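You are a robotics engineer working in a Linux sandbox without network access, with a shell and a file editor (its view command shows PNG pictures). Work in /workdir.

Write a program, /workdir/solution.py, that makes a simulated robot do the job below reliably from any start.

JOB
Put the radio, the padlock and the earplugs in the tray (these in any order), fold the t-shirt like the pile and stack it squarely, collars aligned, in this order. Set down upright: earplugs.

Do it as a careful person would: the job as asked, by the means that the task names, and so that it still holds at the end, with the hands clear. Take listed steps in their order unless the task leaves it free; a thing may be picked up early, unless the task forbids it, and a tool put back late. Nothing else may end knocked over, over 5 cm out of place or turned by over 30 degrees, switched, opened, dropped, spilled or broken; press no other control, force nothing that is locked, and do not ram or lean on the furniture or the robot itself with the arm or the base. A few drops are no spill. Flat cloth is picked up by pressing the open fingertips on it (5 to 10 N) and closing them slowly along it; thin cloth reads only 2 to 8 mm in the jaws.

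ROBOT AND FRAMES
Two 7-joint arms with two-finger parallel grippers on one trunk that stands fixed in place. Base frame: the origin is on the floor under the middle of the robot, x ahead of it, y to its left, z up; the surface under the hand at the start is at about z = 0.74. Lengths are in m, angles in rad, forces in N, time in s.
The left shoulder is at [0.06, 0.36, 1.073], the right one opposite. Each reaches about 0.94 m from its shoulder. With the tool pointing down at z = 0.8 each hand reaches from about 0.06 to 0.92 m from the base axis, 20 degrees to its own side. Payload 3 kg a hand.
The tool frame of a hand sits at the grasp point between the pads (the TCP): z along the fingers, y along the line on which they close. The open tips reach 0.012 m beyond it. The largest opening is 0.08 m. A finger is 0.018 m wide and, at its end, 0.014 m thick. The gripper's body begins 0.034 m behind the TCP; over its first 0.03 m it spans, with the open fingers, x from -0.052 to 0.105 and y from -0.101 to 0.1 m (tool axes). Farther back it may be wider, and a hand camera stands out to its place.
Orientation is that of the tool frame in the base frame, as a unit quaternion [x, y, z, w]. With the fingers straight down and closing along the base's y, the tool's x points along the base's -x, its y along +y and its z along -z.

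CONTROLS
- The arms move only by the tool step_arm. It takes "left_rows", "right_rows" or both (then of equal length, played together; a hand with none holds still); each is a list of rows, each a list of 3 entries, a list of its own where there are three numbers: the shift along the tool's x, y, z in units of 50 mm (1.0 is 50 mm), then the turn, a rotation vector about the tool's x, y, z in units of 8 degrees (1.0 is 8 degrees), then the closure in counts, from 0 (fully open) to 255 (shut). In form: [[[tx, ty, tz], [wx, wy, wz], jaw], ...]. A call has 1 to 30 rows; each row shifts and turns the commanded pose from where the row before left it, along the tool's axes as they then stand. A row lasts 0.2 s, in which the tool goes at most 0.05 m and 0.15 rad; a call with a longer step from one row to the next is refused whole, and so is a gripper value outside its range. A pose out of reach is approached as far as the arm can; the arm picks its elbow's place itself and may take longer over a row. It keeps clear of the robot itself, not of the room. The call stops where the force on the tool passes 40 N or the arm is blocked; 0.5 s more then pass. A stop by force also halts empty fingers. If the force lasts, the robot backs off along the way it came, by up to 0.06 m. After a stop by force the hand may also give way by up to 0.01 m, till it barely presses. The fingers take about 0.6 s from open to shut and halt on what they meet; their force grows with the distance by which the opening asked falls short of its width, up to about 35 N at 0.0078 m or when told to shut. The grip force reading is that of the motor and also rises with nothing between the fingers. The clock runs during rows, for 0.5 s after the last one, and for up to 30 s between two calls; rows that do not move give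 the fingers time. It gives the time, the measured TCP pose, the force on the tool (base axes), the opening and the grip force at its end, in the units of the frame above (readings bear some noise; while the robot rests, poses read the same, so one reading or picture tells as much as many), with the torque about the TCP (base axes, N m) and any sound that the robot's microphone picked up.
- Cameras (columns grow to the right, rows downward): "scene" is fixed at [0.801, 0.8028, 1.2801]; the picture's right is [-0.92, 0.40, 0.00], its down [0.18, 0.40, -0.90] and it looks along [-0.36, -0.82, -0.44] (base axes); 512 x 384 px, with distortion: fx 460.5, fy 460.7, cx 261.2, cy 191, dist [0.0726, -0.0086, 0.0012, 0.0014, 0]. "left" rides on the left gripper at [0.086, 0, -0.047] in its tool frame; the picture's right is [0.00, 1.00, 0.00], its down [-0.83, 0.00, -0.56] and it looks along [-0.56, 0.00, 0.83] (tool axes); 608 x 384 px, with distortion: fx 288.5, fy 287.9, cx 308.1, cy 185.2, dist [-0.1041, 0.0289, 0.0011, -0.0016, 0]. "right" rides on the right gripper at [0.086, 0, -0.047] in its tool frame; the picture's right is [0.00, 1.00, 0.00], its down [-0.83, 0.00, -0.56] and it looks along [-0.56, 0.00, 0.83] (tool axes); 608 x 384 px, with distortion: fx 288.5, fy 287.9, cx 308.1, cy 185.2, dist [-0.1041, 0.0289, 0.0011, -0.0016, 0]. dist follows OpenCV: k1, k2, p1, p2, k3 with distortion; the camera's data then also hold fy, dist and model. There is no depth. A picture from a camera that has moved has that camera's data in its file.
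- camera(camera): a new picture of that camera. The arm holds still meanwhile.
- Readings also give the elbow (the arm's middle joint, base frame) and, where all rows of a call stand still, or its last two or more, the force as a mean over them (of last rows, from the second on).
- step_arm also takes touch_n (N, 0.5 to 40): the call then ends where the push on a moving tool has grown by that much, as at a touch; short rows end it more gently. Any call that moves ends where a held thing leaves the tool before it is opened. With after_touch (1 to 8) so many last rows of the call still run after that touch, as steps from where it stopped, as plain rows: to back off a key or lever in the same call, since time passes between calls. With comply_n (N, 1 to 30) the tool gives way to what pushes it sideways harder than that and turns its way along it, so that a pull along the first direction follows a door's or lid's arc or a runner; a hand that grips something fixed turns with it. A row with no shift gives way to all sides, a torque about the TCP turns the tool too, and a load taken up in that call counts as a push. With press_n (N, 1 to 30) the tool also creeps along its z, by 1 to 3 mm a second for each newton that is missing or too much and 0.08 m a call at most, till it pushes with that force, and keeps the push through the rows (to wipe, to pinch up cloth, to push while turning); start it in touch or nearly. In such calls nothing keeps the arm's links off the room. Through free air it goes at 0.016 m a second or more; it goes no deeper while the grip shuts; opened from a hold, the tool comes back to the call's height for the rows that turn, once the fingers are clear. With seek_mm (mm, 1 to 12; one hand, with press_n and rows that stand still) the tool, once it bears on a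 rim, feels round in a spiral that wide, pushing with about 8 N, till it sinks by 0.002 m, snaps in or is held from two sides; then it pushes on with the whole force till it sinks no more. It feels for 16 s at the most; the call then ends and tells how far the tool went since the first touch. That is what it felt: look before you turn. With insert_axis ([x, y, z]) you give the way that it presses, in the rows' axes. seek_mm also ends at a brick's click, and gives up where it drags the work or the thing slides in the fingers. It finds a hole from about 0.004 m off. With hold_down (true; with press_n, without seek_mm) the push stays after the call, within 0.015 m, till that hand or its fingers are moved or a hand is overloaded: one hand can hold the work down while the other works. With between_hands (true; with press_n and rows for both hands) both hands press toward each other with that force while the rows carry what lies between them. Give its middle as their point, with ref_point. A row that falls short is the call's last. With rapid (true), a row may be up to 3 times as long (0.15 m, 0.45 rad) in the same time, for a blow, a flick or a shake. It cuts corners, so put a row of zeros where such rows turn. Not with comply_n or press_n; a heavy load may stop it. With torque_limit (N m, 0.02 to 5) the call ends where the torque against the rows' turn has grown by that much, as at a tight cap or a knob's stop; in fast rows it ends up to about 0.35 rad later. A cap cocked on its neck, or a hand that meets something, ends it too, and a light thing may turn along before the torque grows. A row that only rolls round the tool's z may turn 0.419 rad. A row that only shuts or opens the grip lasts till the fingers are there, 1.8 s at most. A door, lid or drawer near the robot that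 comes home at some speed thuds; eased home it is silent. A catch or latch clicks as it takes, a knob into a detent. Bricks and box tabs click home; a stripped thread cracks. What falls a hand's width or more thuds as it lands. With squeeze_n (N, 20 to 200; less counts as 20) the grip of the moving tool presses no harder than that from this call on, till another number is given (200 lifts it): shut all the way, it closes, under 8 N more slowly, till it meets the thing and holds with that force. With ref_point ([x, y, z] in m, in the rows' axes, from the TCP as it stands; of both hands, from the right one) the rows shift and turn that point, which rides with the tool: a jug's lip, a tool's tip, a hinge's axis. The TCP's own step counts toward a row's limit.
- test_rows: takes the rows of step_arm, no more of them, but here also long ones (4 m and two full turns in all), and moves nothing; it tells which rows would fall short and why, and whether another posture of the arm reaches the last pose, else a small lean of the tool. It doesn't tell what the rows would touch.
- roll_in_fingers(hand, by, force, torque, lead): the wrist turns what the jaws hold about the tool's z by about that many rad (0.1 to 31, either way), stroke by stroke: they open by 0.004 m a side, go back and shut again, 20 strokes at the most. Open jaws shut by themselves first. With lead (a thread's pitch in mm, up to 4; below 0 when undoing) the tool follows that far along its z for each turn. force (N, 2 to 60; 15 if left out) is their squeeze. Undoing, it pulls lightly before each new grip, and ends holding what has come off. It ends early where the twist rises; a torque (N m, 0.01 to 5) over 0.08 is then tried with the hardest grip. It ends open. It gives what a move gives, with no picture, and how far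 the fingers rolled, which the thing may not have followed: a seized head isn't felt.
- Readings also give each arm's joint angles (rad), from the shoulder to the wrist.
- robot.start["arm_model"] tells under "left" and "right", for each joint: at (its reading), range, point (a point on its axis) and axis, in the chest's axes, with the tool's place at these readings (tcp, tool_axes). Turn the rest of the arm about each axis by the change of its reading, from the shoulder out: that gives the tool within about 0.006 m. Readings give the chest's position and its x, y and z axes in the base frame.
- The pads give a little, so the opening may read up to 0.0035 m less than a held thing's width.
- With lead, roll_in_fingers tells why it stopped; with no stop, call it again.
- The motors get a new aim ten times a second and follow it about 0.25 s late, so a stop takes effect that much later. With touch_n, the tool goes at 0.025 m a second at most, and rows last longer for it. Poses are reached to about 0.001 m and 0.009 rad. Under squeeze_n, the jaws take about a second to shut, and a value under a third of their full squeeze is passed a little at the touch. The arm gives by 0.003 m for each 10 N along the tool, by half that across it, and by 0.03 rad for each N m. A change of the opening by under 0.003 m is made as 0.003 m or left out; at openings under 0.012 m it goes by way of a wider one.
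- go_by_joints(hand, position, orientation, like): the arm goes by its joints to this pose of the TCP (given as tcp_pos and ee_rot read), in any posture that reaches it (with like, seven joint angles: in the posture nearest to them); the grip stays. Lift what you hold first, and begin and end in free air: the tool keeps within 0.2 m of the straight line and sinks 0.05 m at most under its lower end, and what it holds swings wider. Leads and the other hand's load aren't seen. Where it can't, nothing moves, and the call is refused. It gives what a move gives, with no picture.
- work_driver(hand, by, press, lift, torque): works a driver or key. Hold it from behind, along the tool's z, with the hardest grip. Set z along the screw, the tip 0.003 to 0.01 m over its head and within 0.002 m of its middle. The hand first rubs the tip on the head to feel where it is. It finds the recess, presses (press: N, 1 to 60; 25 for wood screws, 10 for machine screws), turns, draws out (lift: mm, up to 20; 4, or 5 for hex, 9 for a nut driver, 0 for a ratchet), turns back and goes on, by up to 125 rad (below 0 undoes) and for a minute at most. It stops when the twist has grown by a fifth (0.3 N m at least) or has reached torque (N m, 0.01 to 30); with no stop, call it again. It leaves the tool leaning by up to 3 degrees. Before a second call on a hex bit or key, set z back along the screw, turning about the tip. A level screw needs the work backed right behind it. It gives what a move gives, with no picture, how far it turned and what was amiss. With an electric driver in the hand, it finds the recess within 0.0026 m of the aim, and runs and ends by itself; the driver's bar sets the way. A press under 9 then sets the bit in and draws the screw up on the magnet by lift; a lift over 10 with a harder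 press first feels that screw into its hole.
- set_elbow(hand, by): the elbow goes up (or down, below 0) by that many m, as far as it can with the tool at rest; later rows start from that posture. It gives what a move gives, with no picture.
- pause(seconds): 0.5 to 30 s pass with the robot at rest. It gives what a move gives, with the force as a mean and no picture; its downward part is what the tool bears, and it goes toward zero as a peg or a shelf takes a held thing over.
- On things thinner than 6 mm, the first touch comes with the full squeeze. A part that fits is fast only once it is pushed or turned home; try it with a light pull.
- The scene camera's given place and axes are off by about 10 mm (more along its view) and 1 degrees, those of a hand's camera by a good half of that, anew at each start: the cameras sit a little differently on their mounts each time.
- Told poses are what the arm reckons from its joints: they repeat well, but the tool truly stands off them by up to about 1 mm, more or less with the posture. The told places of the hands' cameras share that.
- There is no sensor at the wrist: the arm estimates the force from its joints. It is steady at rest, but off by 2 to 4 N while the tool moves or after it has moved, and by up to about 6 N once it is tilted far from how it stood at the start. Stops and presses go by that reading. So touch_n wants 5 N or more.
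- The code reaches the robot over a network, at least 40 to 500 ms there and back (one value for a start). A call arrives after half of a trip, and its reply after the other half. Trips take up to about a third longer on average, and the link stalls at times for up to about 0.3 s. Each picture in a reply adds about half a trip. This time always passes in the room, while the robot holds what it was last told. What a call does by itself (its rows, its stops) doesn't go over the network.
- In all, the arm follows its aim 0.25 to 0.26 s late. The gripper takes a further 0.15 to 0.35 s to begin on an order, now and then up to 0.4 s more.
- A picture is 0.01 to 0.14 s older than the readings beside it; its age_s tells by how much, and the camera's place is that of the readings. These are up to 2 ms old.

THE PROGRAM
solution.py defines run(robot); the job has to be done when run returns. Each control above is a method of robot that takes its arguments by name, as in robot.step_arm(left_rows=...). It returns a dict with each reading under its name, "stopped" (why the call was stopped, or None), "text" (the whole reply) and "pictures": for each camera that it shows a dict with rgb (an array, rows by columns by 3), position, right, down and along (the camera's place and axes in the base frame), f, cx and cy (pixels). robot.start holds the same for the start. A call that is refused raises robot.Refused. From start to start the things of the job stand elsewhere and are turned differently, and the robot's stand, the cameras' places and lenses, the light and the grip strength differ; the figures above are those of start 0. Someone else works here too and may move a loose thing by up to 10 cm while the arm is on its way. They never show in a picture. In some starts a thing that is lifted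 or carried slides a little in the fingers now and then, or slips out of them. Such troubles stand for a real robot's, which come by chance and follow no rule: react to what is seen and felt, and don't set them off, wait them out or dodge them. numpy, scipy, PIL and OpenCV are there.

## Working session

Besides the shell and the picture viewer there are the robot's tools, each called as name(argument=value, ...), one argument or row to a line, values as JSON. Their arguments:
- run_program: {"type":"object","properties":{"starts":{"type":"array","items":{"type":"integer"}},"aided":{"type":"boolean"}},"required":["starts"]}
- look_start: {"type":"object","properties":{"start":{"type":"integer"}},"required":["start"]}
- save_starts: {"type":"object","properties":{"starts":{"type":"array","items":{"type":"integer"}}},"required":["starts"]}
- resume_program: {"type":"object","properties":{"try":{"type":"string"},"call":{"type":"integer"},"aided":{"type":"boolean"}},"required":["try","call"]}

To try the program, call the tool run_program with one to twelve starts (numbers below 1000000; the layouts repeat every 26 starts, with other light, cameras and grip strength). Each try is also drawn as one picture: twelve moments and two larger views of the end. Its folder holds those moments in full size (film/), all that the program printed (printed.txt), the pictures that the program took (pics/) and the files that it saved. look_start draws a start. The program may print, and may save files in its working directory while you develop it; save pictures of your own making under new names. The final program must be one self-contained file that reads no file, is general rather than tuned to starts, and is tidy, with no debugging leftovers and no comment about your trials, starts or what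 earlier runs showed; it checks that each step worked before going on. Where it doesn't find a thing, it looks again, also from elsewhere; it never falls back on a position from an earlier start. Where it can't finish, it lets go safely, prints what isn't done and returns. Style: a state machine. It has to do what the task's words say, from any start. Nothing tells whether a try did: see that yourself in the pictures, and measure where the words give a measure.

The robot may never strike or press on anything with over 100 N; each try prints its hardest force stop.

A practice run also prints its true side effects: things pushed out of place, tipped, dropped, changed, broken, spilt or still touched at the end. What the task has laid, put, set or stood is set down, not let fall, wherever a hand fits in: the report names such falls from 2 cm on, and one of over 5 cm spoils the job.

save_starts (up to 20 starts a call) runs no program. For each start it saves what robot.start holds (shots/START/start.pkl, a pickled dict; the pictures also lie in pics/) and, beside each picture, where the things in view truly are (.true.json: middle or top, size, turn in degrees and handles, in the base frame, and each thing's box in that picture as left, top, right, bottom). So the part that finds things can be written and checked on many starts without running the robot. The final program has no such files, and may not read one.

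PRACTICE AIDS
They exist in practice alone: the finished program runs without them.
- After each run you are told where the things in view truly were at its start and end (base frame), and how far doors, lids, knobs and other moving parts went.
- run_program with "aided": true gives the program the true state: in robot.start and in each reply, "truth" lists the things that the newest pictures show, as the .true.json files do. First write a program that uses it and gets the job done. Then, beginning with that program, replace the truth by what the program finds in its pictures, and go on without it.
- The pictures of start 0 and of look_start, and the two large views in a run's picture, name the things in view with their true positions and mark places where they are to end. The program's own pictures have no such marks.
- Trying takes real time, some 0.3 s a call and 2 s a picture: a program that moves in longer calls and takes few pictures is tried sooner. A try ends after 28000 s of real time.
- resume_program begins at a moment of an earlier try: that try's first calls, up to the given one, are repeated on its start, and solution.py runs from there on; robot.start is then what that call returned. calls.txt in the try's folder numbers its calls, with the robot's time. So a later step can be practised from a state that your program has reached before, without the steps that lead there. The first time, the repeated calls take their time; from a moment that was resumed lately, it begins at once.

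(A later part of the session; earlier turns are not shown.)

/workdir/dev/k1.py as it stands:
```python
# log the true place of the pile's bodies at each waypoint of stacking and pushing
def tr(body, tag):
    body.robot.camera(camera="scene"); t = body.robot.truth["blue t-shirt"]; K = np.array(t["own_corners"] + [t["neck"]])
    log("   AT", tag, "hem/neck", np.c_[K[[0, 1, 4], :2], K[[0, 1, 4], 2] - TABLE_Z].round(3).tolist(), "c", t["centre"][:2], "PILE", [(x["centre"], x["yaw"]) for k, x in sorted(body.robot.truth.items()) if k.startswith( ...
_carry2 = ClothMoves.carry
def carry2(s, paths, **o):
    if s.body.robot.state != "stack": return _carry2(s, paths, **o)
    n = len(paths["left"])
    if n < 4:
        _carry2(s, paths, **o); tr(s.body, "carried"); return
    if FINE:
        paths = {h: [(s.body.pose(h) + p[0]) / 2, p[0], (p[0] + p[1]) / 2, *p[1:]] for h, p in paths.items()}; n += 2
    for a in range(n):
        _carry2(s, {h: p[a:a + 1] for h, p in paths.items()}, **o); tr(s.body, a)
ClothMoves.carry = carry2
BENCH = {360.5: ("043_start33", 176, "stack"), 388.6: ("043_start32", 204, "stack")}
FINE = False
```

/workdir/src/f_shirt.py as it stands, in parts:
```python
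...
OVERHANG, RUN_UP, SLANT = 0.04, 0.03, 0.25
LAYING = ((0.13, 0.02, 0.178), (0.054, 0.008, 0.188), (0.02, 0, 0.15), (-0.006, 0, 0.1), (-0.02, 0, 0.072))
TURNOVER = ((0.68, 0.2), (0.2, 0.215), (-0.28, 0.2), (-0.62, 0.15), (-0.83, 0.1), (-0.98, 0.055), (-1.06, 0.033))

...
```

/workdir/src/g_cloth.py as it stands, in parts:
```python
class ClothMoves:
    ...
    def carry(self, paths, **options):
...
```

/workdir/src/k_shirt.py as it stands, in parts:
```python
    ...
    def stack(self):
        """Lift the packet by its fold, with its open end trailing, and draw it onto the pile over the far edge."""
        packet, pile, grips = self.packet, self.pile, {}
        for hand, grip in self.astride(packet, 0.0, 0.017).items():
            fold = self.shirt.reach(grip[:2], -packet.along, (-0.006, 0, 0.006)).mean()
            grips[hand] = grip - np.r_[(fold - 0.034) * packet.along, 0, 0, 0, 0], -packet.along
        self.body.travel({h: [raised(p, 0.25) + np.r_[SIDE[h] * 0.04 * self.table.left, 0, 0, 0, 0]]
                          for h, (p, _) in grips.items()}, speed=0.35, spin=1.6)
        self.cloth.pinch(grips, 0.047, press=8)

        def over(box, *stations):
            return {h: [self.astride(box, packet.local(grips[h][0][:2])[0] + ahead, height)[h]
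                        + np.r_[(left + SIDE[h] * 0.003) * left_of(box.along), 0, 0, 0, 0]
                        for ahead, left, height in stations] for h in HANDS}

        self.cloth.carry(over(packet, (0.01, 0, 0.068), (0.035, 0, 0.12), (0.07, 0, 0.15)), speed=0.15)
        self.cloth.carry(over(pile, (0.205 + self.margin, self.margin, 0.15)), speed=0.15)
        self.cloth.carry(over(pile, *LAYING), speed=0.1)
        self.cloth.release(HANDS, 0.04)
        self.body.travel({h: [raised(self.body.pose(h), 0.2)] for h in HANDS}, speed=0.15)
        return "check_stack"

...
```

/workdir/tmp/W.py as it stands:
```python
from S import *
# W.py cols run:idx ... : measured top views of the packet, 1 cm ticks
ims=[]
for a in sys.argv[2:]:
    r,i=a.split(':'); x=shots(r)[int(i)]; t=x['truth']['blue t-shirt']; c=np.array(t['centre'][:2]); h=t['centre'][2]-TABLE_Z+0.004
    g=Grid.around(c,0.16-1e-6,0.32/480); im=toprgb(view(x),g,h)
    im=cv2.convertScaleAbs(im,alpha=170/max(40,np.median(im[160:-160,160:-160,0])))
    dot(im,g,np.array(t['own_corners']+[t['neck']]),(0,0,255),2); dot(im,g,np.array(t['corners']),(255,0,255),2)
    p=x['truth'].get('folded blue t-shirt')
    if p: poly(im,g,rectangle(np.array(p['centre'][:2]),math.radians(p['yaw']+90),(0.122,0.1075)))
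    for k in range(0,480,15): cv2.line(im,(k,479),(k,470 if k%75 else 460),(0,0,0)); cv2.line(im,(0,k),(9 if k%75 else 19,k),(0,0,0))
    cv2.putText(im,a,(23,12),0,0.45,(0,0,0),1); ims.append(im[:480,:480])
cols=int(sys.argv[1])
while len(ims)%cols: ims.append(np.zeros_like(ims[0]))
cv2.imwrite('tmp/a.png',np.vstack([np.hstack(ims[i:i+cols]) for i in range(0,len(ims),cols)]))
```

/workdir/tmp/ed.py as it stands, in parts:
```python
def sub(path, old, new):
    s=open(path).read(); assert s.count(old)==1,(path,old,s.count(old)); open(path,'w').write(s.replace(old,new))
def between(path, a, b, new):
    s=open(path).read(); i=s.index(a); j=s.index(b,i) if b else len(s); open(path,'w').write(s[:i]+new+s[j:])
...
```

```bash
cd /workdir; cut -c1-300 runs/046_start33/log.txt | head -48
```

```text
STATE stack after #176 cpu 0.4
  #177 [363.4|3] step n=4 {'rapid': True} l:[0.589 0.112 0.99 ] g80.1 F[-2.  0.  1.] r:[ 0.594 -0.126  0.99 ] g80.1 F[ 1.  1. -0.] 
  #178 [365.5|6] step n=3 {'rapid': True} l:[0.564 0.071 0.8  ] g46.9 F[-2.  0. -1.] r:[ 0.568 -0.082  0.799] g46.9 F[1. 2. 0.] 
  #179 [366.6|12] step n=2  l:[0.565 0.071 0.764] g47.3 F[-1. -1.  3.] r:[ 0.569 -0.084  0.764] g46.9 F[1. 2. 3.] 
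  #180 [369.6|42] step n=11 {'press_n': 8} l:[0.589 0.071 0.761] g8.0 F[-3. -0.  8.] r:[ 0.592 -0.084  0.762] g8.0 F[-2.  1.  8.] 
  #181 [371.6|63] step n=6  l:[0.659 0.077 0.886] g7.7 F[-1. -1. -1.] r:[ 0.664 -0.086  0.887] g7.7 F[1. 2. 0.] 
   AT carried hem/neck [[0.776, 0.021, 0.01], [0.75, -0.016, 0.009], [0.791, 0.0, 0.008]] c [0.699, -0.003] PILE [([0.495, 0.287, 0.771], -81.0), ([0.504, 0.297, 0.75], -84.0)]
  #183 [375.1|93] step n=12  l:[0.624 0.405 0.889] g7.7 F[-1. -2. -1.] r:[0.644 0.244 0.89 ] g7.3 F[ 0. -0.  0.] 
   AT carried hem/neck [[0.735, 0.332, 0.01], [0.703, 0.299, 0.009], [0.747, 0.308, 0.008]] c [0.662, 0.321] PILE [([0.495, 0.287, 0.771], -81.0), ([0.504, 0.297, 0.75], -84.0)]
  #185 [378.1|121] step n=5  l:[0.531 0.394 0.918] g7.7 F[-0. -2. -1.] r:[0.552 0.233 0.917] g7.3 F[ 0.  2. -0.] 
   AT 0 hem/neck [[0.657, 0.357, 0.008], [0.643, 0.316, 0.015], [0.672, 0.334, 0.008]] c [0.59, 0.321] PILE [([0.494, 0.287, 0.771], -81.0), ([0.504, 0.297, 0.75], -84.0)]
  #187 [380.2|143] step n=4  l:[0.457 0.373 0.928] g7.7 F[-1. -0.  0.] r:[0.478 0.212 0.928] g7.3 F[1. 2. 1.] 
   AT 1 hem/neck [[0.6, 0.339, 0.032], [0.583, 0.298, 0.041], [0.608, 0.312, 0.028]] c [0.52, 0.301] PILE [([0.453, 0.287, 0.771], -87.0), ([0.504, 0.297, 0.75], -84.0)]
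  #189 [382.0|161] step n=3  l:[0.424 0.361 0.89 ] g7.7 F[-1. -1. -0.] r:[0.444 0.2   0.89 ] g7.3 F[2. 1. 2.] 
   AT 2 hem/neck [[0.593, 0.336, 0.035], [0.576, 0.294, 0.046], [0.603, 0.309, 0.033]] c [0.5, 0.292] PILE [([0.453, 0.287, 0.771], -87.0), ([0.504, 0.297, 0.75], -84.0)]
  #191 [383.7|181] step n=3  l:[0.398 0.358 0.84 ] g7.7 F[-1. -1. -1.] r:[0.418 0.197 0.84 ] g7.3 F[1. 1. 2.] 
   AT 3 hem/neck [[0.593, 0.335, 0.036], [0.576, 0.293, 0.049], [0.601, 0.307, 0.035]] c [0.49, 0.291] PILE [([0.453, 0.287, 0.771], -87.0), ([0.504, 0.297, 0.75], -84.0)]
  #193 [385.3|199] step n=2  l:[0.384 0.356 0.813] g7.7 F[-1. -1. -1.] r:[0.405 0.195 0.813] g7.3 F[2. 1. 2.] 
   AT 4 hem/neck [[0.591, 0.332, 0.038], [0.57, 0.29, 0.051], [0.596, 0.303, 0.041]] c [0.483, 0.289] PILE [([0.453, 0.287, 0.771], -87.0), ([0.504, 0.297, 0.75], -84.0)]
  #195 [387.2|218] step n=3  l:[0.385 0.356 0.816] g39.5 F[-1.  0. -1.] r:[0.405 0.195 0.816] g39.5 F[ 0.  2. -0.] 
  #196 [389.1|230] step n=5  l:[0.385 0.356 0.94 ] g39.9 F[-1. -1. -1.] r:[0.405 0.195 0.94 ] g39.5 F[ 0.  1. -1.] 
STATE check_stack after #196 cpu 0.8
  #197 [391.8|235] go_b n= {'hand': 'right'} l:[0.385 0.356 0.94 ] g39.9 F[-0.  0. -0.] r:[ 0.42  -0.321  1.08 ] g39.5 F[2. 2. 2.] 
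  #198 [393.9|239] go_b n= {'hand': 'left'} l:[0.493 0.31  1.12 ] g39.9 F[-1.  0. -1.] r:[ 0.42 -0.32  1.08] g39.5 F[1. 2. 2.] 
  #199 look left shot 0
   SHIRT -> return_pile [[0.591, 0.332, 0.036], [0.57, 0.29, 0.05], [0.508, 0.243, 0.057], [0.443, 0.39, 0.058], [0.596, 0.304, 0.039]] open 0.28 top 0.819 c [0.484, 0.289] PILE [([0.453, 0.287], -87.0), ([0.504, 0.297], -84.0)]
   area 0.0476 sheet (array([ 0.582, -0.005]), array([0.477, 0.352]), 0.011) packet (array([ 0.672, -0.004]), array([0.23 , 0.208]), np.float64(0.019)) pile (array([0.467, 0.286]), array([0.26 , 0.216]), np.float64(0.072)) goal (array([0.495, 0.288]), array([0.233, 0.2  ]), np.float64(0.118)) False
STATE return_pile after #199 cpu 1.0
  #200 [396.5|245] go_b n= {'hand': 'left'} l:[0.443 0.132 0.91 ] g39.9 F[-1.  2.  0.] r:[ 0.42 -0.32  1.08] g39.5 F[1. 2. 1.] 
  #201 [398.3|248] step n=3 {'rapid': True} l:[0.443 0.133 0.83 ] g79.8 F[-1.  0.  1.] 
  #202 [399.5|249] step n=2  l:[0.442 0.132 0.795] g79.8 F[-1.  2.  1.] 
  #203 [401.6|252] step n=1 {'touch_n': 8} l:[0.442 0.132 0.762] g79.8 F[-1.  1.  0.] 
  #204 [404.1|267] step n=9  l:[0.46  0.225 0.764] g79.8 F[-1. -0.  1.] stopped in row 9 (left hand): the force on the tool passed its limit a
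  #205 [405.9|271] step n=5  l:[0.456 0.205 0.91 ] g79.8 F[-1.  1. -0.] 
  #206 [407.7|272] go_b n= {'hand': 'left'} l:[0.475 0.373 1.121] g79.8 F[-0.  1. -0.] r:[ 0.42 -0.32  1.08] g39.5 F[1. 2. 0.] 
  #207 look left shot 1
   SHIRT -> return_pile [[0.592, 0.401, 0.035], [0.574, 0.358, 0.049], [0.515, 0.308, 0.057], [0.441, 0.452, 0.058], [0.599, 0.373, 0.037]] open 0.28 top 0.818 c [0.488, 0.352] PILE [([0.457, 0.345], -85.0), ([0.507, 0.348], -82.0)]
   area 0.0476 sheet (array([ 0.582, -0.005]), array([0.477, 0.352]), 0.011) packet (array([ 0.672, -0.004]), array([0.23 , 0.208]), np.float64(0.019)) pile (array([0.462, 0.349]), array([0.275, 0.214]), np.float64(0.142)) goal (array([0.495, 0.288]), array([0.233, 0.2  ]), np.float64(0.118)) False
STATE return_pile after #207 cpu 1.7
TROUBLE return_pile no hand gets behind the pile line 2068
   SHIRT -> return_pile [[0.592, 0.401, 0.035], [0.574, 0.358, 0.049], [0.515, 0.308, 0.057], [0.441, 0.452, 0.058], [0.599, 0.373, 0.037]] open 0.28 top 0.818 c [0.488, 0.352] PILE [([0.457, 0.345], -85.0), ([0.507, 0.348], -82.0)]
   area 0.0476 sheet (array([ 0.582, -0.005]), array([0.477, 0.352]), 0.011) packet (array([ 0.672, -0.004]), array([0.23 , 0.208]), np.float64(0.019)) pile (array([0.462, 0.349]), array([0.275, 0.214]), np.float64(0.142)) goal (array([0.495, 0.288]), array([0.233, 0.2  ]), np.float64(0.118)) False
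STATE return_pile after #207 cpu 2.3
TROUBLE return_pile no hand gets behind the pile line 2068
   SHIRT -> return_pile [[0.592, 0.401, 0.035], [0.574, 0.358, 0.049], [0.515, 0.308, 0.057], [0.441, 0.452, 0.058], [0.599, 0.373, 0.037]] open 0.28 top 0.818 c [0.488, 0.352] PILE [([0.457, 0.345], -85.0), ([0.507, 0.348], -82.0)]
   area 0.0476 sheet (array([ 0.582, -0.005]), array([0.477, 0.352]), 0.011) packet (array([ 0.672, -0.004]), array([0.23 , 0.208]), np.float64(0.019)) pile (array([0.462, 0.349]), array([0.275, 0.214]), np.float64(0.142)) goal (array([0.495, 0.288]), array([0.233, 0.2  ]), np.float64(0.118)) False
STATE return_pile after #207 cpu 2.5
TROUBLE return_pile no hand gets behind the pile line 2068
```

```bash
cd /workdir && export PYTHONPATH=$PYTHONPATH:tmp && cat > tmp/e1.py <<'EOF'
from ed import *
sub(K,"""        self.cloth.carry(over(packet, (0.01, 0, 0.068), (0.035, 0, 0.12), (0.07, 0, 0.15)), speed=0.15)
        self.cloth.carry(over(pile, (0.205 + self.margin, self.margin, 0.15)), speed=0.15)
""","""        self.cloth.carry(over(packet, *LIFTING), speed=0.15)
        self.cloth.carry(over(pile, LAYING[0]), speed=0.12)
""")
sub(K,"over(pile, *LAYING)","over(pile, *LAYING[1:])")
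between(F,"LAYING = ","TURNOVER = ","""LIFTING = ((0.01, 0, 0.068), (0.035, 0, 0.12), (0.07, 0, 0.17), (0.1, 0, 0.275))
LAYING = ((0.205, 0, 0.275), (0.195, 0, 0.25), (0.15, 0, 0.22), (0.1, 0, 0.19), (0.045, 0, 0.15), (0.0, 0, 0.1), (-0.02, 0, 0.072))
""")
EOF
python3 tmp/e1.py; sed -i 's/if n < 4:/if n < 5:/' dev/k1.py;  ./build.sh dev/t.py dev/k1.py; grep -n "RUN_UP\|SLANT" src/f_shirt.py
```

```text
built
5:OVERHANG, RUN_UP, SLANT = 0.04, 0.03, 0.25
```

resume_program(
  try="043_start33",
  call=176,
  aided=true,
)

```text
start 33: the program ran to its end; ended at 446 s after 84 calls; force stops 2, the hardest at 40 N; side effects: shirt pile was pushed out of place; picture: runs/047_start33/film.png
truly, at the start (base frame, m): radio middle [0.529, 0.037, 0.755], turned 14.0 degrees; shirt tray top [0.69, -0.35, 0.744], turned -90.0 degrees; padlock middle [0.51, -0.205, 0.75], turned -68.0 degrees; earplugs middle [0.557, 0.245, 0.762], turned 102.0 degrees; blue t-shirt middle [0.701, 0.033, 0.77], its own corners (two of the hem, then the upper outer ends) [[0.62, 0.04, 0.742], [0.694, 0.003, 0.744], [0.703, -0.053, 0.741], [0.631, 0.112, 0.741]], the middle of its top edge [0.802, 0.026, 0.749], 18% lying open; tray middle [0.69, -0.35, 0.76], turned -90.0 degrees; folded blue t-shirt middle [0.657, 0.434, 0.771], turned -75.0 degrees; folded blue t-shirt middle [0.667, 0.447, 0.75], turned -78.0 degrees
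truly, at the end (base frame, m): radio middle [0.725, -0.361, 0.759], turned -1.0 degrees; shirt tray top [0.69, -0.35, 0.744], turned -90.0 degrees; padlock middle [0.643, -0.385, 0.754], turned -90.0 degrees; earplugs middle [0.645, -0.335, 0.766], turned 146.0 degrees; blue t-shirt middle [0.496, 0.378, 0.794], its own corners (two of the hem, then the upper outer ends) [[0.614, 0.443, 0.792], [0.593, 0.368, 0.788], [0.529, 0.33, 0.795], [0.46, 0.48, 0.796]], the middle of its top edge [0.609, 0.395, 0.788], 29% lying open; bus coupler middle [0.505, 0.707, 0.748], turned -2.0 degrees; folded blue t-shirt middle [0.505, 0.374, 0.771], turned -80.0 degrees; licence key case middle [0.62, 0.707, 0.748], turned 3.0 degrees; tray middle [0.69, -0.35, 0.76], turned -90.0 degrees; folded blue t-shirt middle [0.514, 0.372, 0.75], turned -83.0 degrees
return_pile: no hand gets behind the pile
return_pile: no hand gets behind the pile
return_pile: no hand gets behind the pile
return_pile: no hand gets behind the pile
return_pile: no hand gets behind the pile
return_pile: no hand gets behind the pile
return_pile: no hand gets behind the pile
return_pile: no hand gets behind the pile
return_pile: no hand gets behind the pile
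return_pile: no hand gets behind the pile
return_pile: no hand gets behind the pile
return_pile: no hand gets behind the pile
return_pile: no hand gets behind the pile
return_pile: no hand gets behind the pile
Done.
```

```bash
cd /workdir && export PYTHONPATH=$PYTHONPATH:tmp; cut -c1-300 runs/047_start33/log.txt | head -58; python3 tmp/W.py 3 043_start33:41 047_start33:0 047_start33:2
```

```text
STATE stack after #176 cpu 0.7
  #177 [362.6|3] step n=4 {'rapid': True} l:[0.588 0.111 0.99 ] g80.1 F[-2.  1.  0.] r:[ 0.593 -0.124  0.99 ] g80.1 F[0. 1. 1.] 
  #178 [364.2|4] step n=3 {'rapid': True} l:[0.566 0.072 0.799] g46.9 F[-2. -0. -2.] r:[ 0.569 -0.084  0.8  ] g46.9 F[ 1.  1. -0.] 
  #179 [365.4|11] step n=2  l:[0.565 0.072 0.763] g46.9 F[-1. -1.  3.] r:[ 0.57  -0.084  0.764] g46.9 F[0. 2. 3.] 
  #180 [368.9|45] step n=11 {'press_n': 8} l:[0.589 0.072 0.761] g8.0 F[-2. -0.  8.] r:[ 0.594 -0.083  0.762] g7.0 F[-2.  2.  9.] 
  #181 [371.9|72] step n=11  l:[0.69  0.078 1.009] g7.7 F[-0. -1. -2.] r:[ 0.693 -0.087  1.01 ] g6.6 F[-0.  2. -1.] 
   AT carried hem/neck [[0.691, 0.034, 0.031], [0.68, -0.024, 0.06], [0.728, -0.007, 0.053]] c [0.698, -0.006] PILE [([0.495, 0.287, 0.771], -81.0), ([0.504, 0.297, 0.75], -84.0)]
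  #183 [376.0|100] step n=14  l:[0.607 0.383 1.015] g7.7 F[-1. -1. -1.] r:[0.629 0.223 1.016] g6.6 F[1. 1. 0.] 
   AT carried hem/neck [[0.626, 0.346, 0.036], [0.626, 0.283, 0.063], [0.652, 0.303, 0.058]] c [0.629, 0.303] PILE [([0.495, 0.287, 0.771], -81.0), ([0.504, 0.297, 0.75], -84.0)]
  #185 [377.6|112] step n=2  l:[0.598 0.381 0.99 ] g7.7 F[-1. -2. -2.] r:[0.619 0.221 0.991] g6.6 F[1. 0. 0.] 
   AT 0 hem/neck [[0.637, 0.349, 0.015], [0.629, 0.279, 0.04], [0.65, 0.304, 0.034]] c [0.622, 0.302] PILE [([0.495, 0.287, 0.771], -81.0), ([0.504, 0.297, 0.75], -84.0)]
  #187 [379.4|127] step n=3  l:[0.554 0.376 0.961] g7.7 F[-0. -0. -1.] r:[0.573 0.216 0.96 ] g6.6 F[2. 1. 0.] 
   AT 1 hem/neck [[0.637, 0.351, 0.011], [0.627, 0.279, 0.038], [0.638, 0.304, 0.014]] c [0.587, 0.298] PILE [([0.495, 0.287, 0.771], -81.0), ([0.504, 0.297, 0.75], -84.0)]
  #189 [381.3|143] step n=3  l:[0.503 0.37  0.93 ] g7.7 F[-0. -2. -1.] r:[0.524 0.209 0.93 ] g6.6 F[2. 2. 0.] 
   AT 2 hem/neck [[0.638, 0.351, 0.013], [0.628, 0.279, 0.039], [0.644, 0.305, 0.018]] c [0.56, 0.294] PILE [([0.495, 0.287, 0.771], -81.0), ([0.504, 0.297, 0.75], -84.0)]
  #191 [383.3|166] step n=4  l:[0.449 0.364 0.89 ] g7.7 F[-1. -2.  0.] r:[0.47  0.202 0.89 ] g6.6 F[ 2.  3. -0.] 
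   AT 3 hem/neck [[0.631, 0.349, 0.028], [0.615, 0.278, 0.048], [0.636, 0.303, 0.033]] c [0.529, 0.29] PILE [([0.495, 0.287, 0.771], -81.0), ([0.504, 0.297, 0.75], -84.0)]
  #193 [385.3|195] step n=4  l:[0.405 0.359 0.84 ] g7.7 F[-1. -1. -2.] r:[0.423 0.198 0.84 ] g6.6 F[2. 1. 2.] 
   AT 4 hem/neck [[0.617, 0.347, 0.048], [0.593, 0.274, 0.05], [0.617, 0.3, 0.047]] c [0.5, 0.287] PILE [([0.495, 0.287, 0.771], -81.0), ([0.504, 0.297, 0.75], -84.0)]
  #195 [387.0|215] step n=2  l:[0.384 0.356 0.812] g7.7 F[-0. -0. -1.] r:[0.405 0.196 0.812] g6.6 F[2. 3. 2.] 
   AT 5 hem/neck [[0.605, 0.347, 0.053], [0.582, 0.273, 0.05], [0.599, 0.3, 0.049]] c [0.485, 0.285] PILE [([0.495, 0.287, 0.771], -81.0), ([0.504, 0.297, 0.75], -84.0)]
  #197 [388.8|231] step n=3  l:[0.384 0.356 0.816] g39.9 F[-1.  0. -1.] r:[0.405 0.196 0.816] g39.5 F[1. 2. 2.] 
  #198 [390.6|240] step n=5  l:[0.384 0.356 0.941] g39.9 F[-1. -0. -2.] r:[0.404 0.195 0.94 ] g39.5 F[ 1.  2. -1.] 
STATE check_stack after #198 cpu 1.1
  #199 [393.4|243] go_b n= {'hand': 'right'} l:[0.384 0.356 0.94 ] g39.9 F[-1.  1. -1.] r:[ 0.42 -0.32  1.08] g39.5 F[2. 2. 1.] 
  #200 [395.6|245] go_b n= {'hand': 'left'} l:[0.493 0.31  1.12 ] g39.9 F[-1.  0. -0.] r:[ 0.42 -0.32  1.08] g39.5 F[1. 2. 1.] 
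  #201 look left shot 0
   SHIRT -> return_pile [[0.605, 0.347, 0.053], [0.583, 0.273, 0.049], [0.519, 0.237, 0.055], [0.452, 0.387, 0.057], [0.6, 0.3, 0.048]] open 0.29 top 0.817 c [0.486, 0.285] PILE [([0.495, 0.287], -81.0), ([0.504, 0.297], -84.0)]
   area 0.0476 sheet (array([ 0.582, -0.005]), array([0.477, 0.352]), 0.011) packet (array([ 0.672, -0.004]), array([0.23 , 0.208]), np.float64(0.019)) pile (array([0.485, 0.284]), array([0.246, 0.22 ]), np.float64(0.054)) goal (array([0.495, 0.288]), array([0.233, 0.2  ]), np.float64(0.118)) True
STATE return_pile after #201 cpu 1.5
  #202 [398.9|249] go_b n= {'hand': 'left'} l:[0.458 0.13  0.91 ] g39.9 F[-1.  1.  0.] r:[ 0.42 -0.32  1.08] g39.5 F[1. 2. 2.] 
  #203 [400.2|250] step n=3 {'rapid': True} l:[0.458 0.129 0.83 ] g79.8 F[-1.  1. -0.] 
  #204 [401.4|251] step n=2  l:[0.458 0.129 0.795] g79.8 F[-0.  1.  0.] 
  #205 [403.5|253] step n=1 {'touch_n': 8} l:[0.458 0.13  0.761] g79.8 F[-1.  1.  1.] 
  #206 [405.9|264] step n=10  l:[0.476 0.219 0.762] g79.8 F[-1. -0. -0.] stopped in row 9 (left hand): the force on the tool passed its limit a
  #207 [408.5|267] step n=5  l:[0.472 0.197 0.91 ] g79.8 F[-1.  1. -0.] 
  #208 [410.5|270] go_b n= {'hand': 'left'} l:[0.496 0.368 1.12 ] g79.8 F[-1.  0. -0.] r:[ 0.42  -0.319  1.08 ] g39.5 F[1. 2. 2.] 
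  #209 look left shot 1
   SHIRT -> return_pile [[0.611, 0.404, 0.053], [0.589, 0.33, 0.049], [0.525, 0.292, 0.055], [0.457, 0.442, 0.056], [0.606, 0.357, 0.048]] open 0.29 top 0.817 c [0.492, 0.34] PILE [([0.501, 0.339], -80.0), ([0.51, 0.34], -84.0)]
   area 0.0476 sheet (array([ 0.582, -0.005]), array([0.477, 0.352]), 0.011) packet (array([ 0.672, -0.004]), array([0.23 , 0.208]), np.float64(0.019)) pile (array([0.495, 0.34 ]), array([0.238, 0.218]), np.float64(0.061)) goal (array([0.495, 0.288]), array([0.233, 0.2  ]), np.float64(0.118)) True
STATE return_pile after #209 cpu 1.8
  #210 [413.9|274] go_b n= {'hand': 'left'} l:[0.469 0.187 0.911] g79.8 F[0. 1. 0.] r:[ 0.42 -0.32  1.08] g39.5 F[2. 1. 1.] 
  #211 [415.2|275] step n=3 {'rapid': True} l:[0.47  0.186 0.83 ] g79.8 F[-0.  0.  0.] 
  #212 [416.4|276] step n=2  l:[0.47  0.186 0.795] g79.8 F[-1.  0.  0.] 
  #213 [418.5|278] step n=1 {'touch_n': 8} l:[0.469 0.186 0.76 ] g79.8 F[-1.  1. -0.] 
  #214 [420.7|287] step n=6  l:[0.481 0.252 0.764] g79.8 F[0. 0. 1.] stopped in row 6 (left hand): the force on the tool passed its limit a
  #215 [423.2|289] step n=5  l:[0.477 0.231 0.91 ] g79.8 F[-0.  1.  0.] 
  #216 [425.1|290] go_b n= {'hand': 'left'} l:[0.501 0.4   1.12 ] g79.8 F[-0. -0. -0.] r:[ 0.42  -0.319  1.08 ] g39.5 F[1. 1. 0.] 
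  #217 look left shot 2
   SHIRT -> return_pile [[0.614, 0.443, 0.052], [0.593, 0.368, 0.048], [0.529, 0.33, 0.055], [0.46, 0.48, 0.056], [0.609, 0.395, 0.048]] open 0.29 top 0.817 c [0.496, 0.378] PILE [([0.505, 0.374], -80.0), ([0.514, 0.372], -83.0)]
   area 0.0476 sheet (array([ 0.582, -0.005]), array([0.477, 0.352]), 0.011) packet (array([ 0.672, -0.004]), array([0.23 , 0.208]), np.float64(0.019)) pile (array([0.499, 0.378]), array([0.237, 0.218]), np.float64(0.07)) goal (array([0.495, 0.288]), array([0.233, 0.2  ]), np.float64(0.118)) True
STATE return_pile after #217 cpu 2.2
  #218 [428.3|295] go_b n= {'hand': 'left'} l:[0.36 0.63 1.08] g79.8 F[-1. -1. -0.] r:[ 0.42 -0.32  1.08] g39.5 F[1. 0. 0.] 
TROUBLE return_pile no hand gets behind the pile line 2069
   SHIRT -> return_pile [[0.614, 0.443, 0.052], [0.593, 0.368, 0.048], [0.529, 0.33, 0.055], [0.46, 0.48, 0.056], [0.609, 0.395, 0.048]] open 0.29 top 0.817 c [0.496, 0.378] PILE [([0.505, 0.374], -80.0), ([0.514, 0.372], -83.0)]
   area 0.0476 sheet (array([ 0.582, -0.005]), array([0.477, 0.352]), 0.011) packet (array([ 0.672, -0.004]), array([0.23 , 0.208]), np.float64(0.019)) pile (array([0.499, 0.378]), array([0.237, 0.218]), np.float64(0.07)) goal (array([0.495, 0.288]), array([0.233, 0.2  ]), np.float64(0.118)) True
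STATE return_pile after #221 cpu 2.7
TROUBLE return_pile no hand gets behind the pile line 2069
```

View /workdir/tmp/a.png

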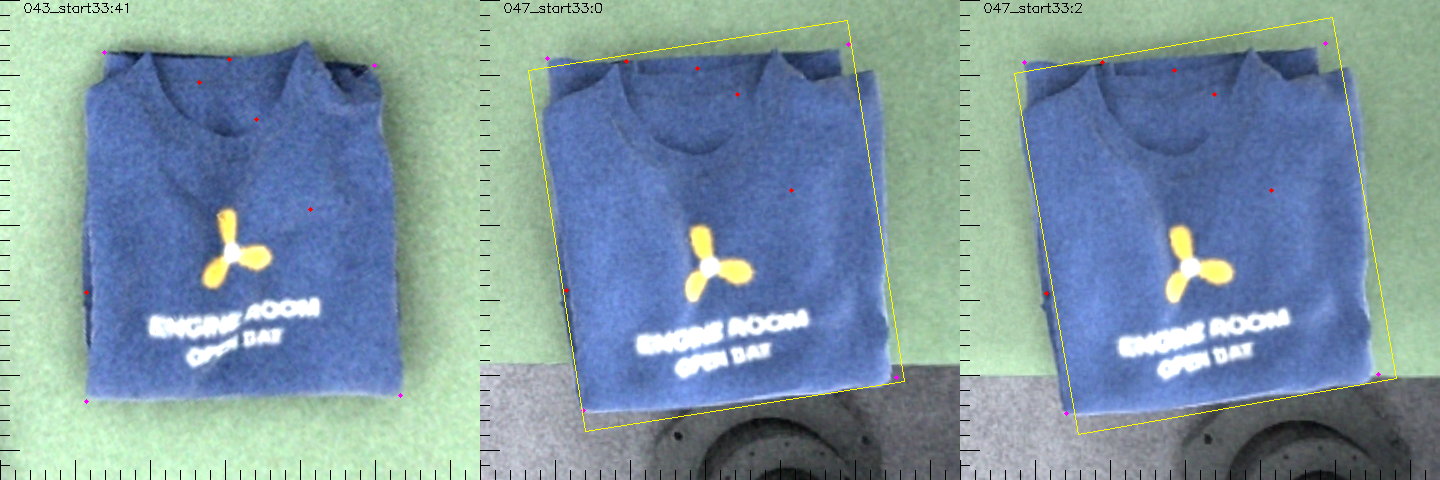

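```bash
cd /workdir && ls dev; grep -il "one hand\|one-hand\|single" dev/* NOTES* notes* 2>/dev/null; ls runs | awk -F_ '{print $1}' | uniq -c | tr '\n' ' '; grep -l "stack" dev/*
```

```text
aid.py
base.py
cam.py
dbg.py
e1.py
e2.py
e3.py
f1.py
k1.py
k2.py
t.py
watch.py
x1.py
x2.py
x3.py
x4.py
x5.py
x6.py
x7.py
x8.py
x9.py
      1 003      12 004       6 005       1 006      12 007       6 008       6 009       6 010       1 011       1 012       1 013       1 014       6 015       6 016       1 017       1 018       1 019       1 020       1 021       1 022       1 023       1 024       1 025       1 026       1 027       1 028       1 029       1 030       1 031       1 032       1 033       1 034       1 035       1 036       1 037       6 038       6 039       6 040       1 041       1 042       6 043       1 044       1 045       1 046       1 047 dev/cam.py
dev/k1.py
dev/t.py
dev/watch.py
dev/x2.py
dev/x3.py
dev/x4.py
dev/x5.py
dev/x9.py
```

```bash
cd /workdir && grep -n -i "stack" dev/x2.py dev/x3.py dev/x4.py dev/x5.py dev/x9.py dev/cam.py | cut -c1-200; cat dev/x9.py | head -80; cat dev/cam.py
```

```text
dev/x2.py:151:    return "stack"
dev/x2.py:152:def stack(s):
dev/x2.py:174:for f in (read_shirt, second, hem, sleeves, side, half, stack): setattr(Job, f.__name__, f)
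dev/x3.py:169:    return "stack"
dev/x3.py:170:def stack(s):
dev/x3.py:192:for f in (read_shirt, second, hem, sleeves, side, half, stack): setattr(Job, f.__name__, f)
dev/x4.py:153:    return "stack"
dev/x4.py:154:def stack(s):
dev/x4.py:178:for f in (middle, front, see, overview, near_yaw, pinch, carry, release, both, stretch, read_shirt, second, hem, sides, fold_sides, half, stack): setattr(Job, f.__name__, f)
dev/x5.py:25:    return "stack"
dev/x5.py:34:def stack(s):
dev/x5.py:66:for f in (half, stack, slide, packet): setattr(Job, f.__name__, f)
dev/x9.py:55:    b.robot.state = "check_stack"
dev/x9.py:62:    s.body.robot.state = "check_stack"
dev/x9.py:89:    b.robot.state = "check_stack"
dev/x9.py:123:    b.robot.state = "check_stack"
dev/cam.py:25:        out = np.stack([u * self.K[0, 0] + self.K[0, 2], v * self.K[1, 1] + self.K[1, 2]], -1)
def params():
    P = dict(XP, **XS[max(int(d[:3]) for d in os.listdir("/workdir/runs")) - XBASE]); log(P); return P
def shove(s, box, shift, pitch):
    b = s.body; way = unit(shift)
    def entry(offset):
        line = box.centre + offset * left_of(way) - np.arange(0, 0.25, 0.001)[:, None] * way
        return line[np.argmax(box.distance(line) > 0)]
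    left, right = min(((entry(d), entry(-d)) for d in np.arange(0.02, 0.042, 0.002)), key=lambda e: abs(np.linalg.norm(e[0] - e[1]) - 0.08))
    normal = -left_of(unit(left - right)); touch = (left + right) / 2 - 0.012 * normal
    start = touch - 0.035 * way
    yaw = min(b.arms["left"].yaws(touch, angle_of(normal), math.pi if not pitch else 2 * math.pi), key=lambda y: abs(y - b.pose("left")[3]))
    log("shove", start, touch, yaw, b.arms["left"].lean(pose(start, 0.018, yaw, pitch)))
    b.travel({"left": [pose(start, 0.2, yaw, pitch), pose(start, 0.09, yaw, pitch)]}, speed=0.35, spin=1.6, opening=0.08)
    b.move({"left": [pose(start, 0.02, yaw, pitch)]}, speed=0.1)
    b.move({"left": [pose(touch + shift, 0.02, yaw, pitch)]}, speed=0.1)
    end = touch + shift - 0.025 * way
    b.travel({"left": [pose(end, 0.022, yaw, pitch), pose(end, 0.17, yaw, pitch)]})
def xprep(s):
    b = s.body
    s.see_packet(s.packet.centre); packet = s.packet
    twist = wrap(s.table.yaw - packet.angle + 1.0) - 1.0
    yaw = s.table.yaw - 1.0 - twist / 2
    pivot = s.table.place(0.17, -0.09)
    s.cloth.slide("left", [pose(packet.centre, 0, yaw), pose(pivot, 0, yaw), pose(pivot, 0, yaw + twist)])
    s.packet = Solid(pivot, s.table.yaw, packet.half, packet.height)
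    s.home = s.pile
    shift = np.array([-0.06, -0.09])
    shove(s, s.pile, shift, 0.0)
    s.pile = Solid(s.pile.centre + shift, s.pile.angle, s.pile.half, s.pile.height)
    s.pile = find_pile([s.overlook(s.pile.centre, 0.38, ["left"])], s.pile); T(s, "pushed"); log(s.pile.centre, s.pile.angle, s.pile.half)
    s.see_packet(s.packet.centre); log(s.packet.centre, s.packet.angle, s.packet.half)
    return "xtwo"
Job.xprep = xprep
def xtwo(s):
    P = params(); b = s.body; packet, pile = s.packet, s.pile
    grips = {}
    for h in HANDS:
        side = SIDE[h]; out = heading(packet.angle + math.pi - side * P["dir"])
        lat = side * (packet.half[1] - P["inset"])
        back = s.shirt.reach(packet.centre, -packet.along, -lat + np.array([-0.006, 0, 0.006])).mean()
        grips[h] = pose(packet.point(-back, lat) - P["deep"] * out, 0.017, packet.angle - side * (QUARTER + P["dir"]), P["pitch"]), out
    b.travel({"right": [raised(grips["right"][0] - np.r_[0.1 * s.table.left, 0, 0, 0, 0], 0.25)], "left": [raised(grips["left"][0], 0.25)]}, speed=0.35, spin=1.6)
    s.cloth.pinch(grips, P["open"], press=8)
    local = {h: packet.local(g[:2]) for h, (g, _) in grips.items()}
    free = packet.half[0] - np.mean([l[0] for l in local.values()]) + 0.005
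    def over(box, *stations):
        return {h: [pose(box.point(local[h][0] + a, local[h][1] + SIDE[h] * P["spread"]), z, box.angle - SIDE[h] * (QUARTER + P["dir"]), P["pitch"]) for a, z in stations] for h in HANDS}
    top = PILE_HEIGHT
    s.cloth.carry(over(packet, *[(0.7 * free * (1 - math.cos(t)), 0.017 + (free + 0.07) * math.sin(t)) for t in (0.3, 0.7, 1.1, 1.57)]), speed=0.17)
    s.cloth.carry(over(pile, (free + P["slack"], free + 0.087)), speed=0.15); scene(s); T(s, "hang")
    s.cloth.carry(over(pile, (free + P["slack"], top + free - 0.005), (0.7 * free, top + 0.83 * free)), speed=0.12); scene(s)
    s.cloth.carry(over(pile, (0.3 * free, top + 0.55 * free), (0.05 * free, top + 0.27 * free), (-P["over"], top + 0.03)), speed=0.12); scene(s)
    s.cloth.release(HANDS, 0.04)
    b.travel({h: [raised(b.pose(h), 0.2)] for h in HANDS}, speed=0.15)
    b.robot.state = "check_stack"
    s.park("right")
    s.overlook(pile.centre, 0.38, ["left"]); scene(s); T(s, "end"); log(b.robot.truth.get("blue t-shirt"))
    return XNEXT
Job.xtwo = xtwo
def xhome(s):
    shove(s, s.pile, s.home.centre - s.pile.centre, 0.5)
    s.body.robot.state = "check_stack"
    s.overlook(s.home.centre, 0.38, ["left"]); T(s, "home")
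    return "finish"
Job.xhome = xhome
XNEXT = "xhome"
XP = dict(dir=0.0, inset=0.035, deep=0.025, open=0.035, pitch=0.2, spread=0.003, slack=0.02, over=0.01)
def xcol(s):
    P = params(); b = s.body; packet, pile = s.packet, s.pile
    grips = {}
    for h in HANDS:
        side = SIDE[h]; out = heading(packet.angle + side * P["dir"])
        a = packet.half[0] - P["back"]
        lat = s.shirt.reach(packet.centre, side * left_of(packet.along), -side * (a + np.array([-0.01, 0]))).mean() - P["inset"]
        grips[h] = pose(packet.point(a, side * lat), 0.017, packet.angle + side * (P["dir"] - QUARTER), P["pitch"]), out * P["scoop"]
    b.travel({"right": [raised(grips["right"][0] - np.r_[0.1 * s.table.left, 0, 0, 0, 0], 0.25)], "left": [raised(grips["left"][0], 0.25)]}, speed=0.35, spin=1.6)
    s.cloth.pinch(grips, P["open"], press=8)
    local = {h: packet.local(g[:2]) for h, (g, _) in grips.items()}; log(local)
    free = packet.half[0] + np.mean([l[0] for l in local.values()])
    def over(box, *stations):


class View:
    """A picture with its camera model."""

    def __init__(self, pic, shift=(0, 0, 0), turn=(0, 0, 0)):
        self.rgb = np.ascontiguousarray(pic["rgb"])
        axes = np.array([pic["right"], pic["down"], pic["along"]], float).T
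        u, _, vt = np.linalg.svd(axes)
        axes = u @ vt
        self.pos = np.array(pic["position"], float) + axes @ np.asarray(shift, float)
        self.R = axes @ rv(turn)
        self.K = np.array([[pic["f"], 0, pic["cx"]], [0, pic.get("fy", pic["f"]), pic["cy"]], [0, 0, 1.0]])
        self.dist = np.array(pic.get("dist", np.zeros(5)), float)

    def project(self, pts):
        c = (np.asarray(pts, float) - self.pos) @ self.R
        z = np.maximum(c[..., 2], 1e-3)
        x, y = c[..., 0] / z, c[..., 1] / z
        r2 = np.minimum(x * x + y * y, 3.0)
        k1, k2, p1, p2, k3 = self.dist
        g = 1 + r2 * (k1 + r2 * (k2 + r2 * k3))
        u = x * g + 2 * p1 * x * y + p2 * (r2 + 2 * x * x)
        v = y * g + p1 * (r2 + 2 * y * y) + 2 * p2 * x * y
        out = np.stack([u * self.K[0, 0] + self.K[0, 2], v * self.K[1, 1] + self.K[1, 2]], -1)
        out[(c[..., 2] < 0.01) | (r2 >= 3.0)] = -1000
        return out

    def rays(self, px):
        px = np.asarray(px, float).reshape(-1, 1, 2)
        n = cv2.undistortPointsIter(px, self.K, self.dist, None, None, (3, 30, 1e-6)).reshape(-1, 2)
        return np.c_[n, np.ones(len(n))] @ self.R.T

    def on_plane(self, px, z):
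        d = self.rays(px)
        return self.pos + d * ((z - self.pos[2]) / d[:, 2])[:, None]
```

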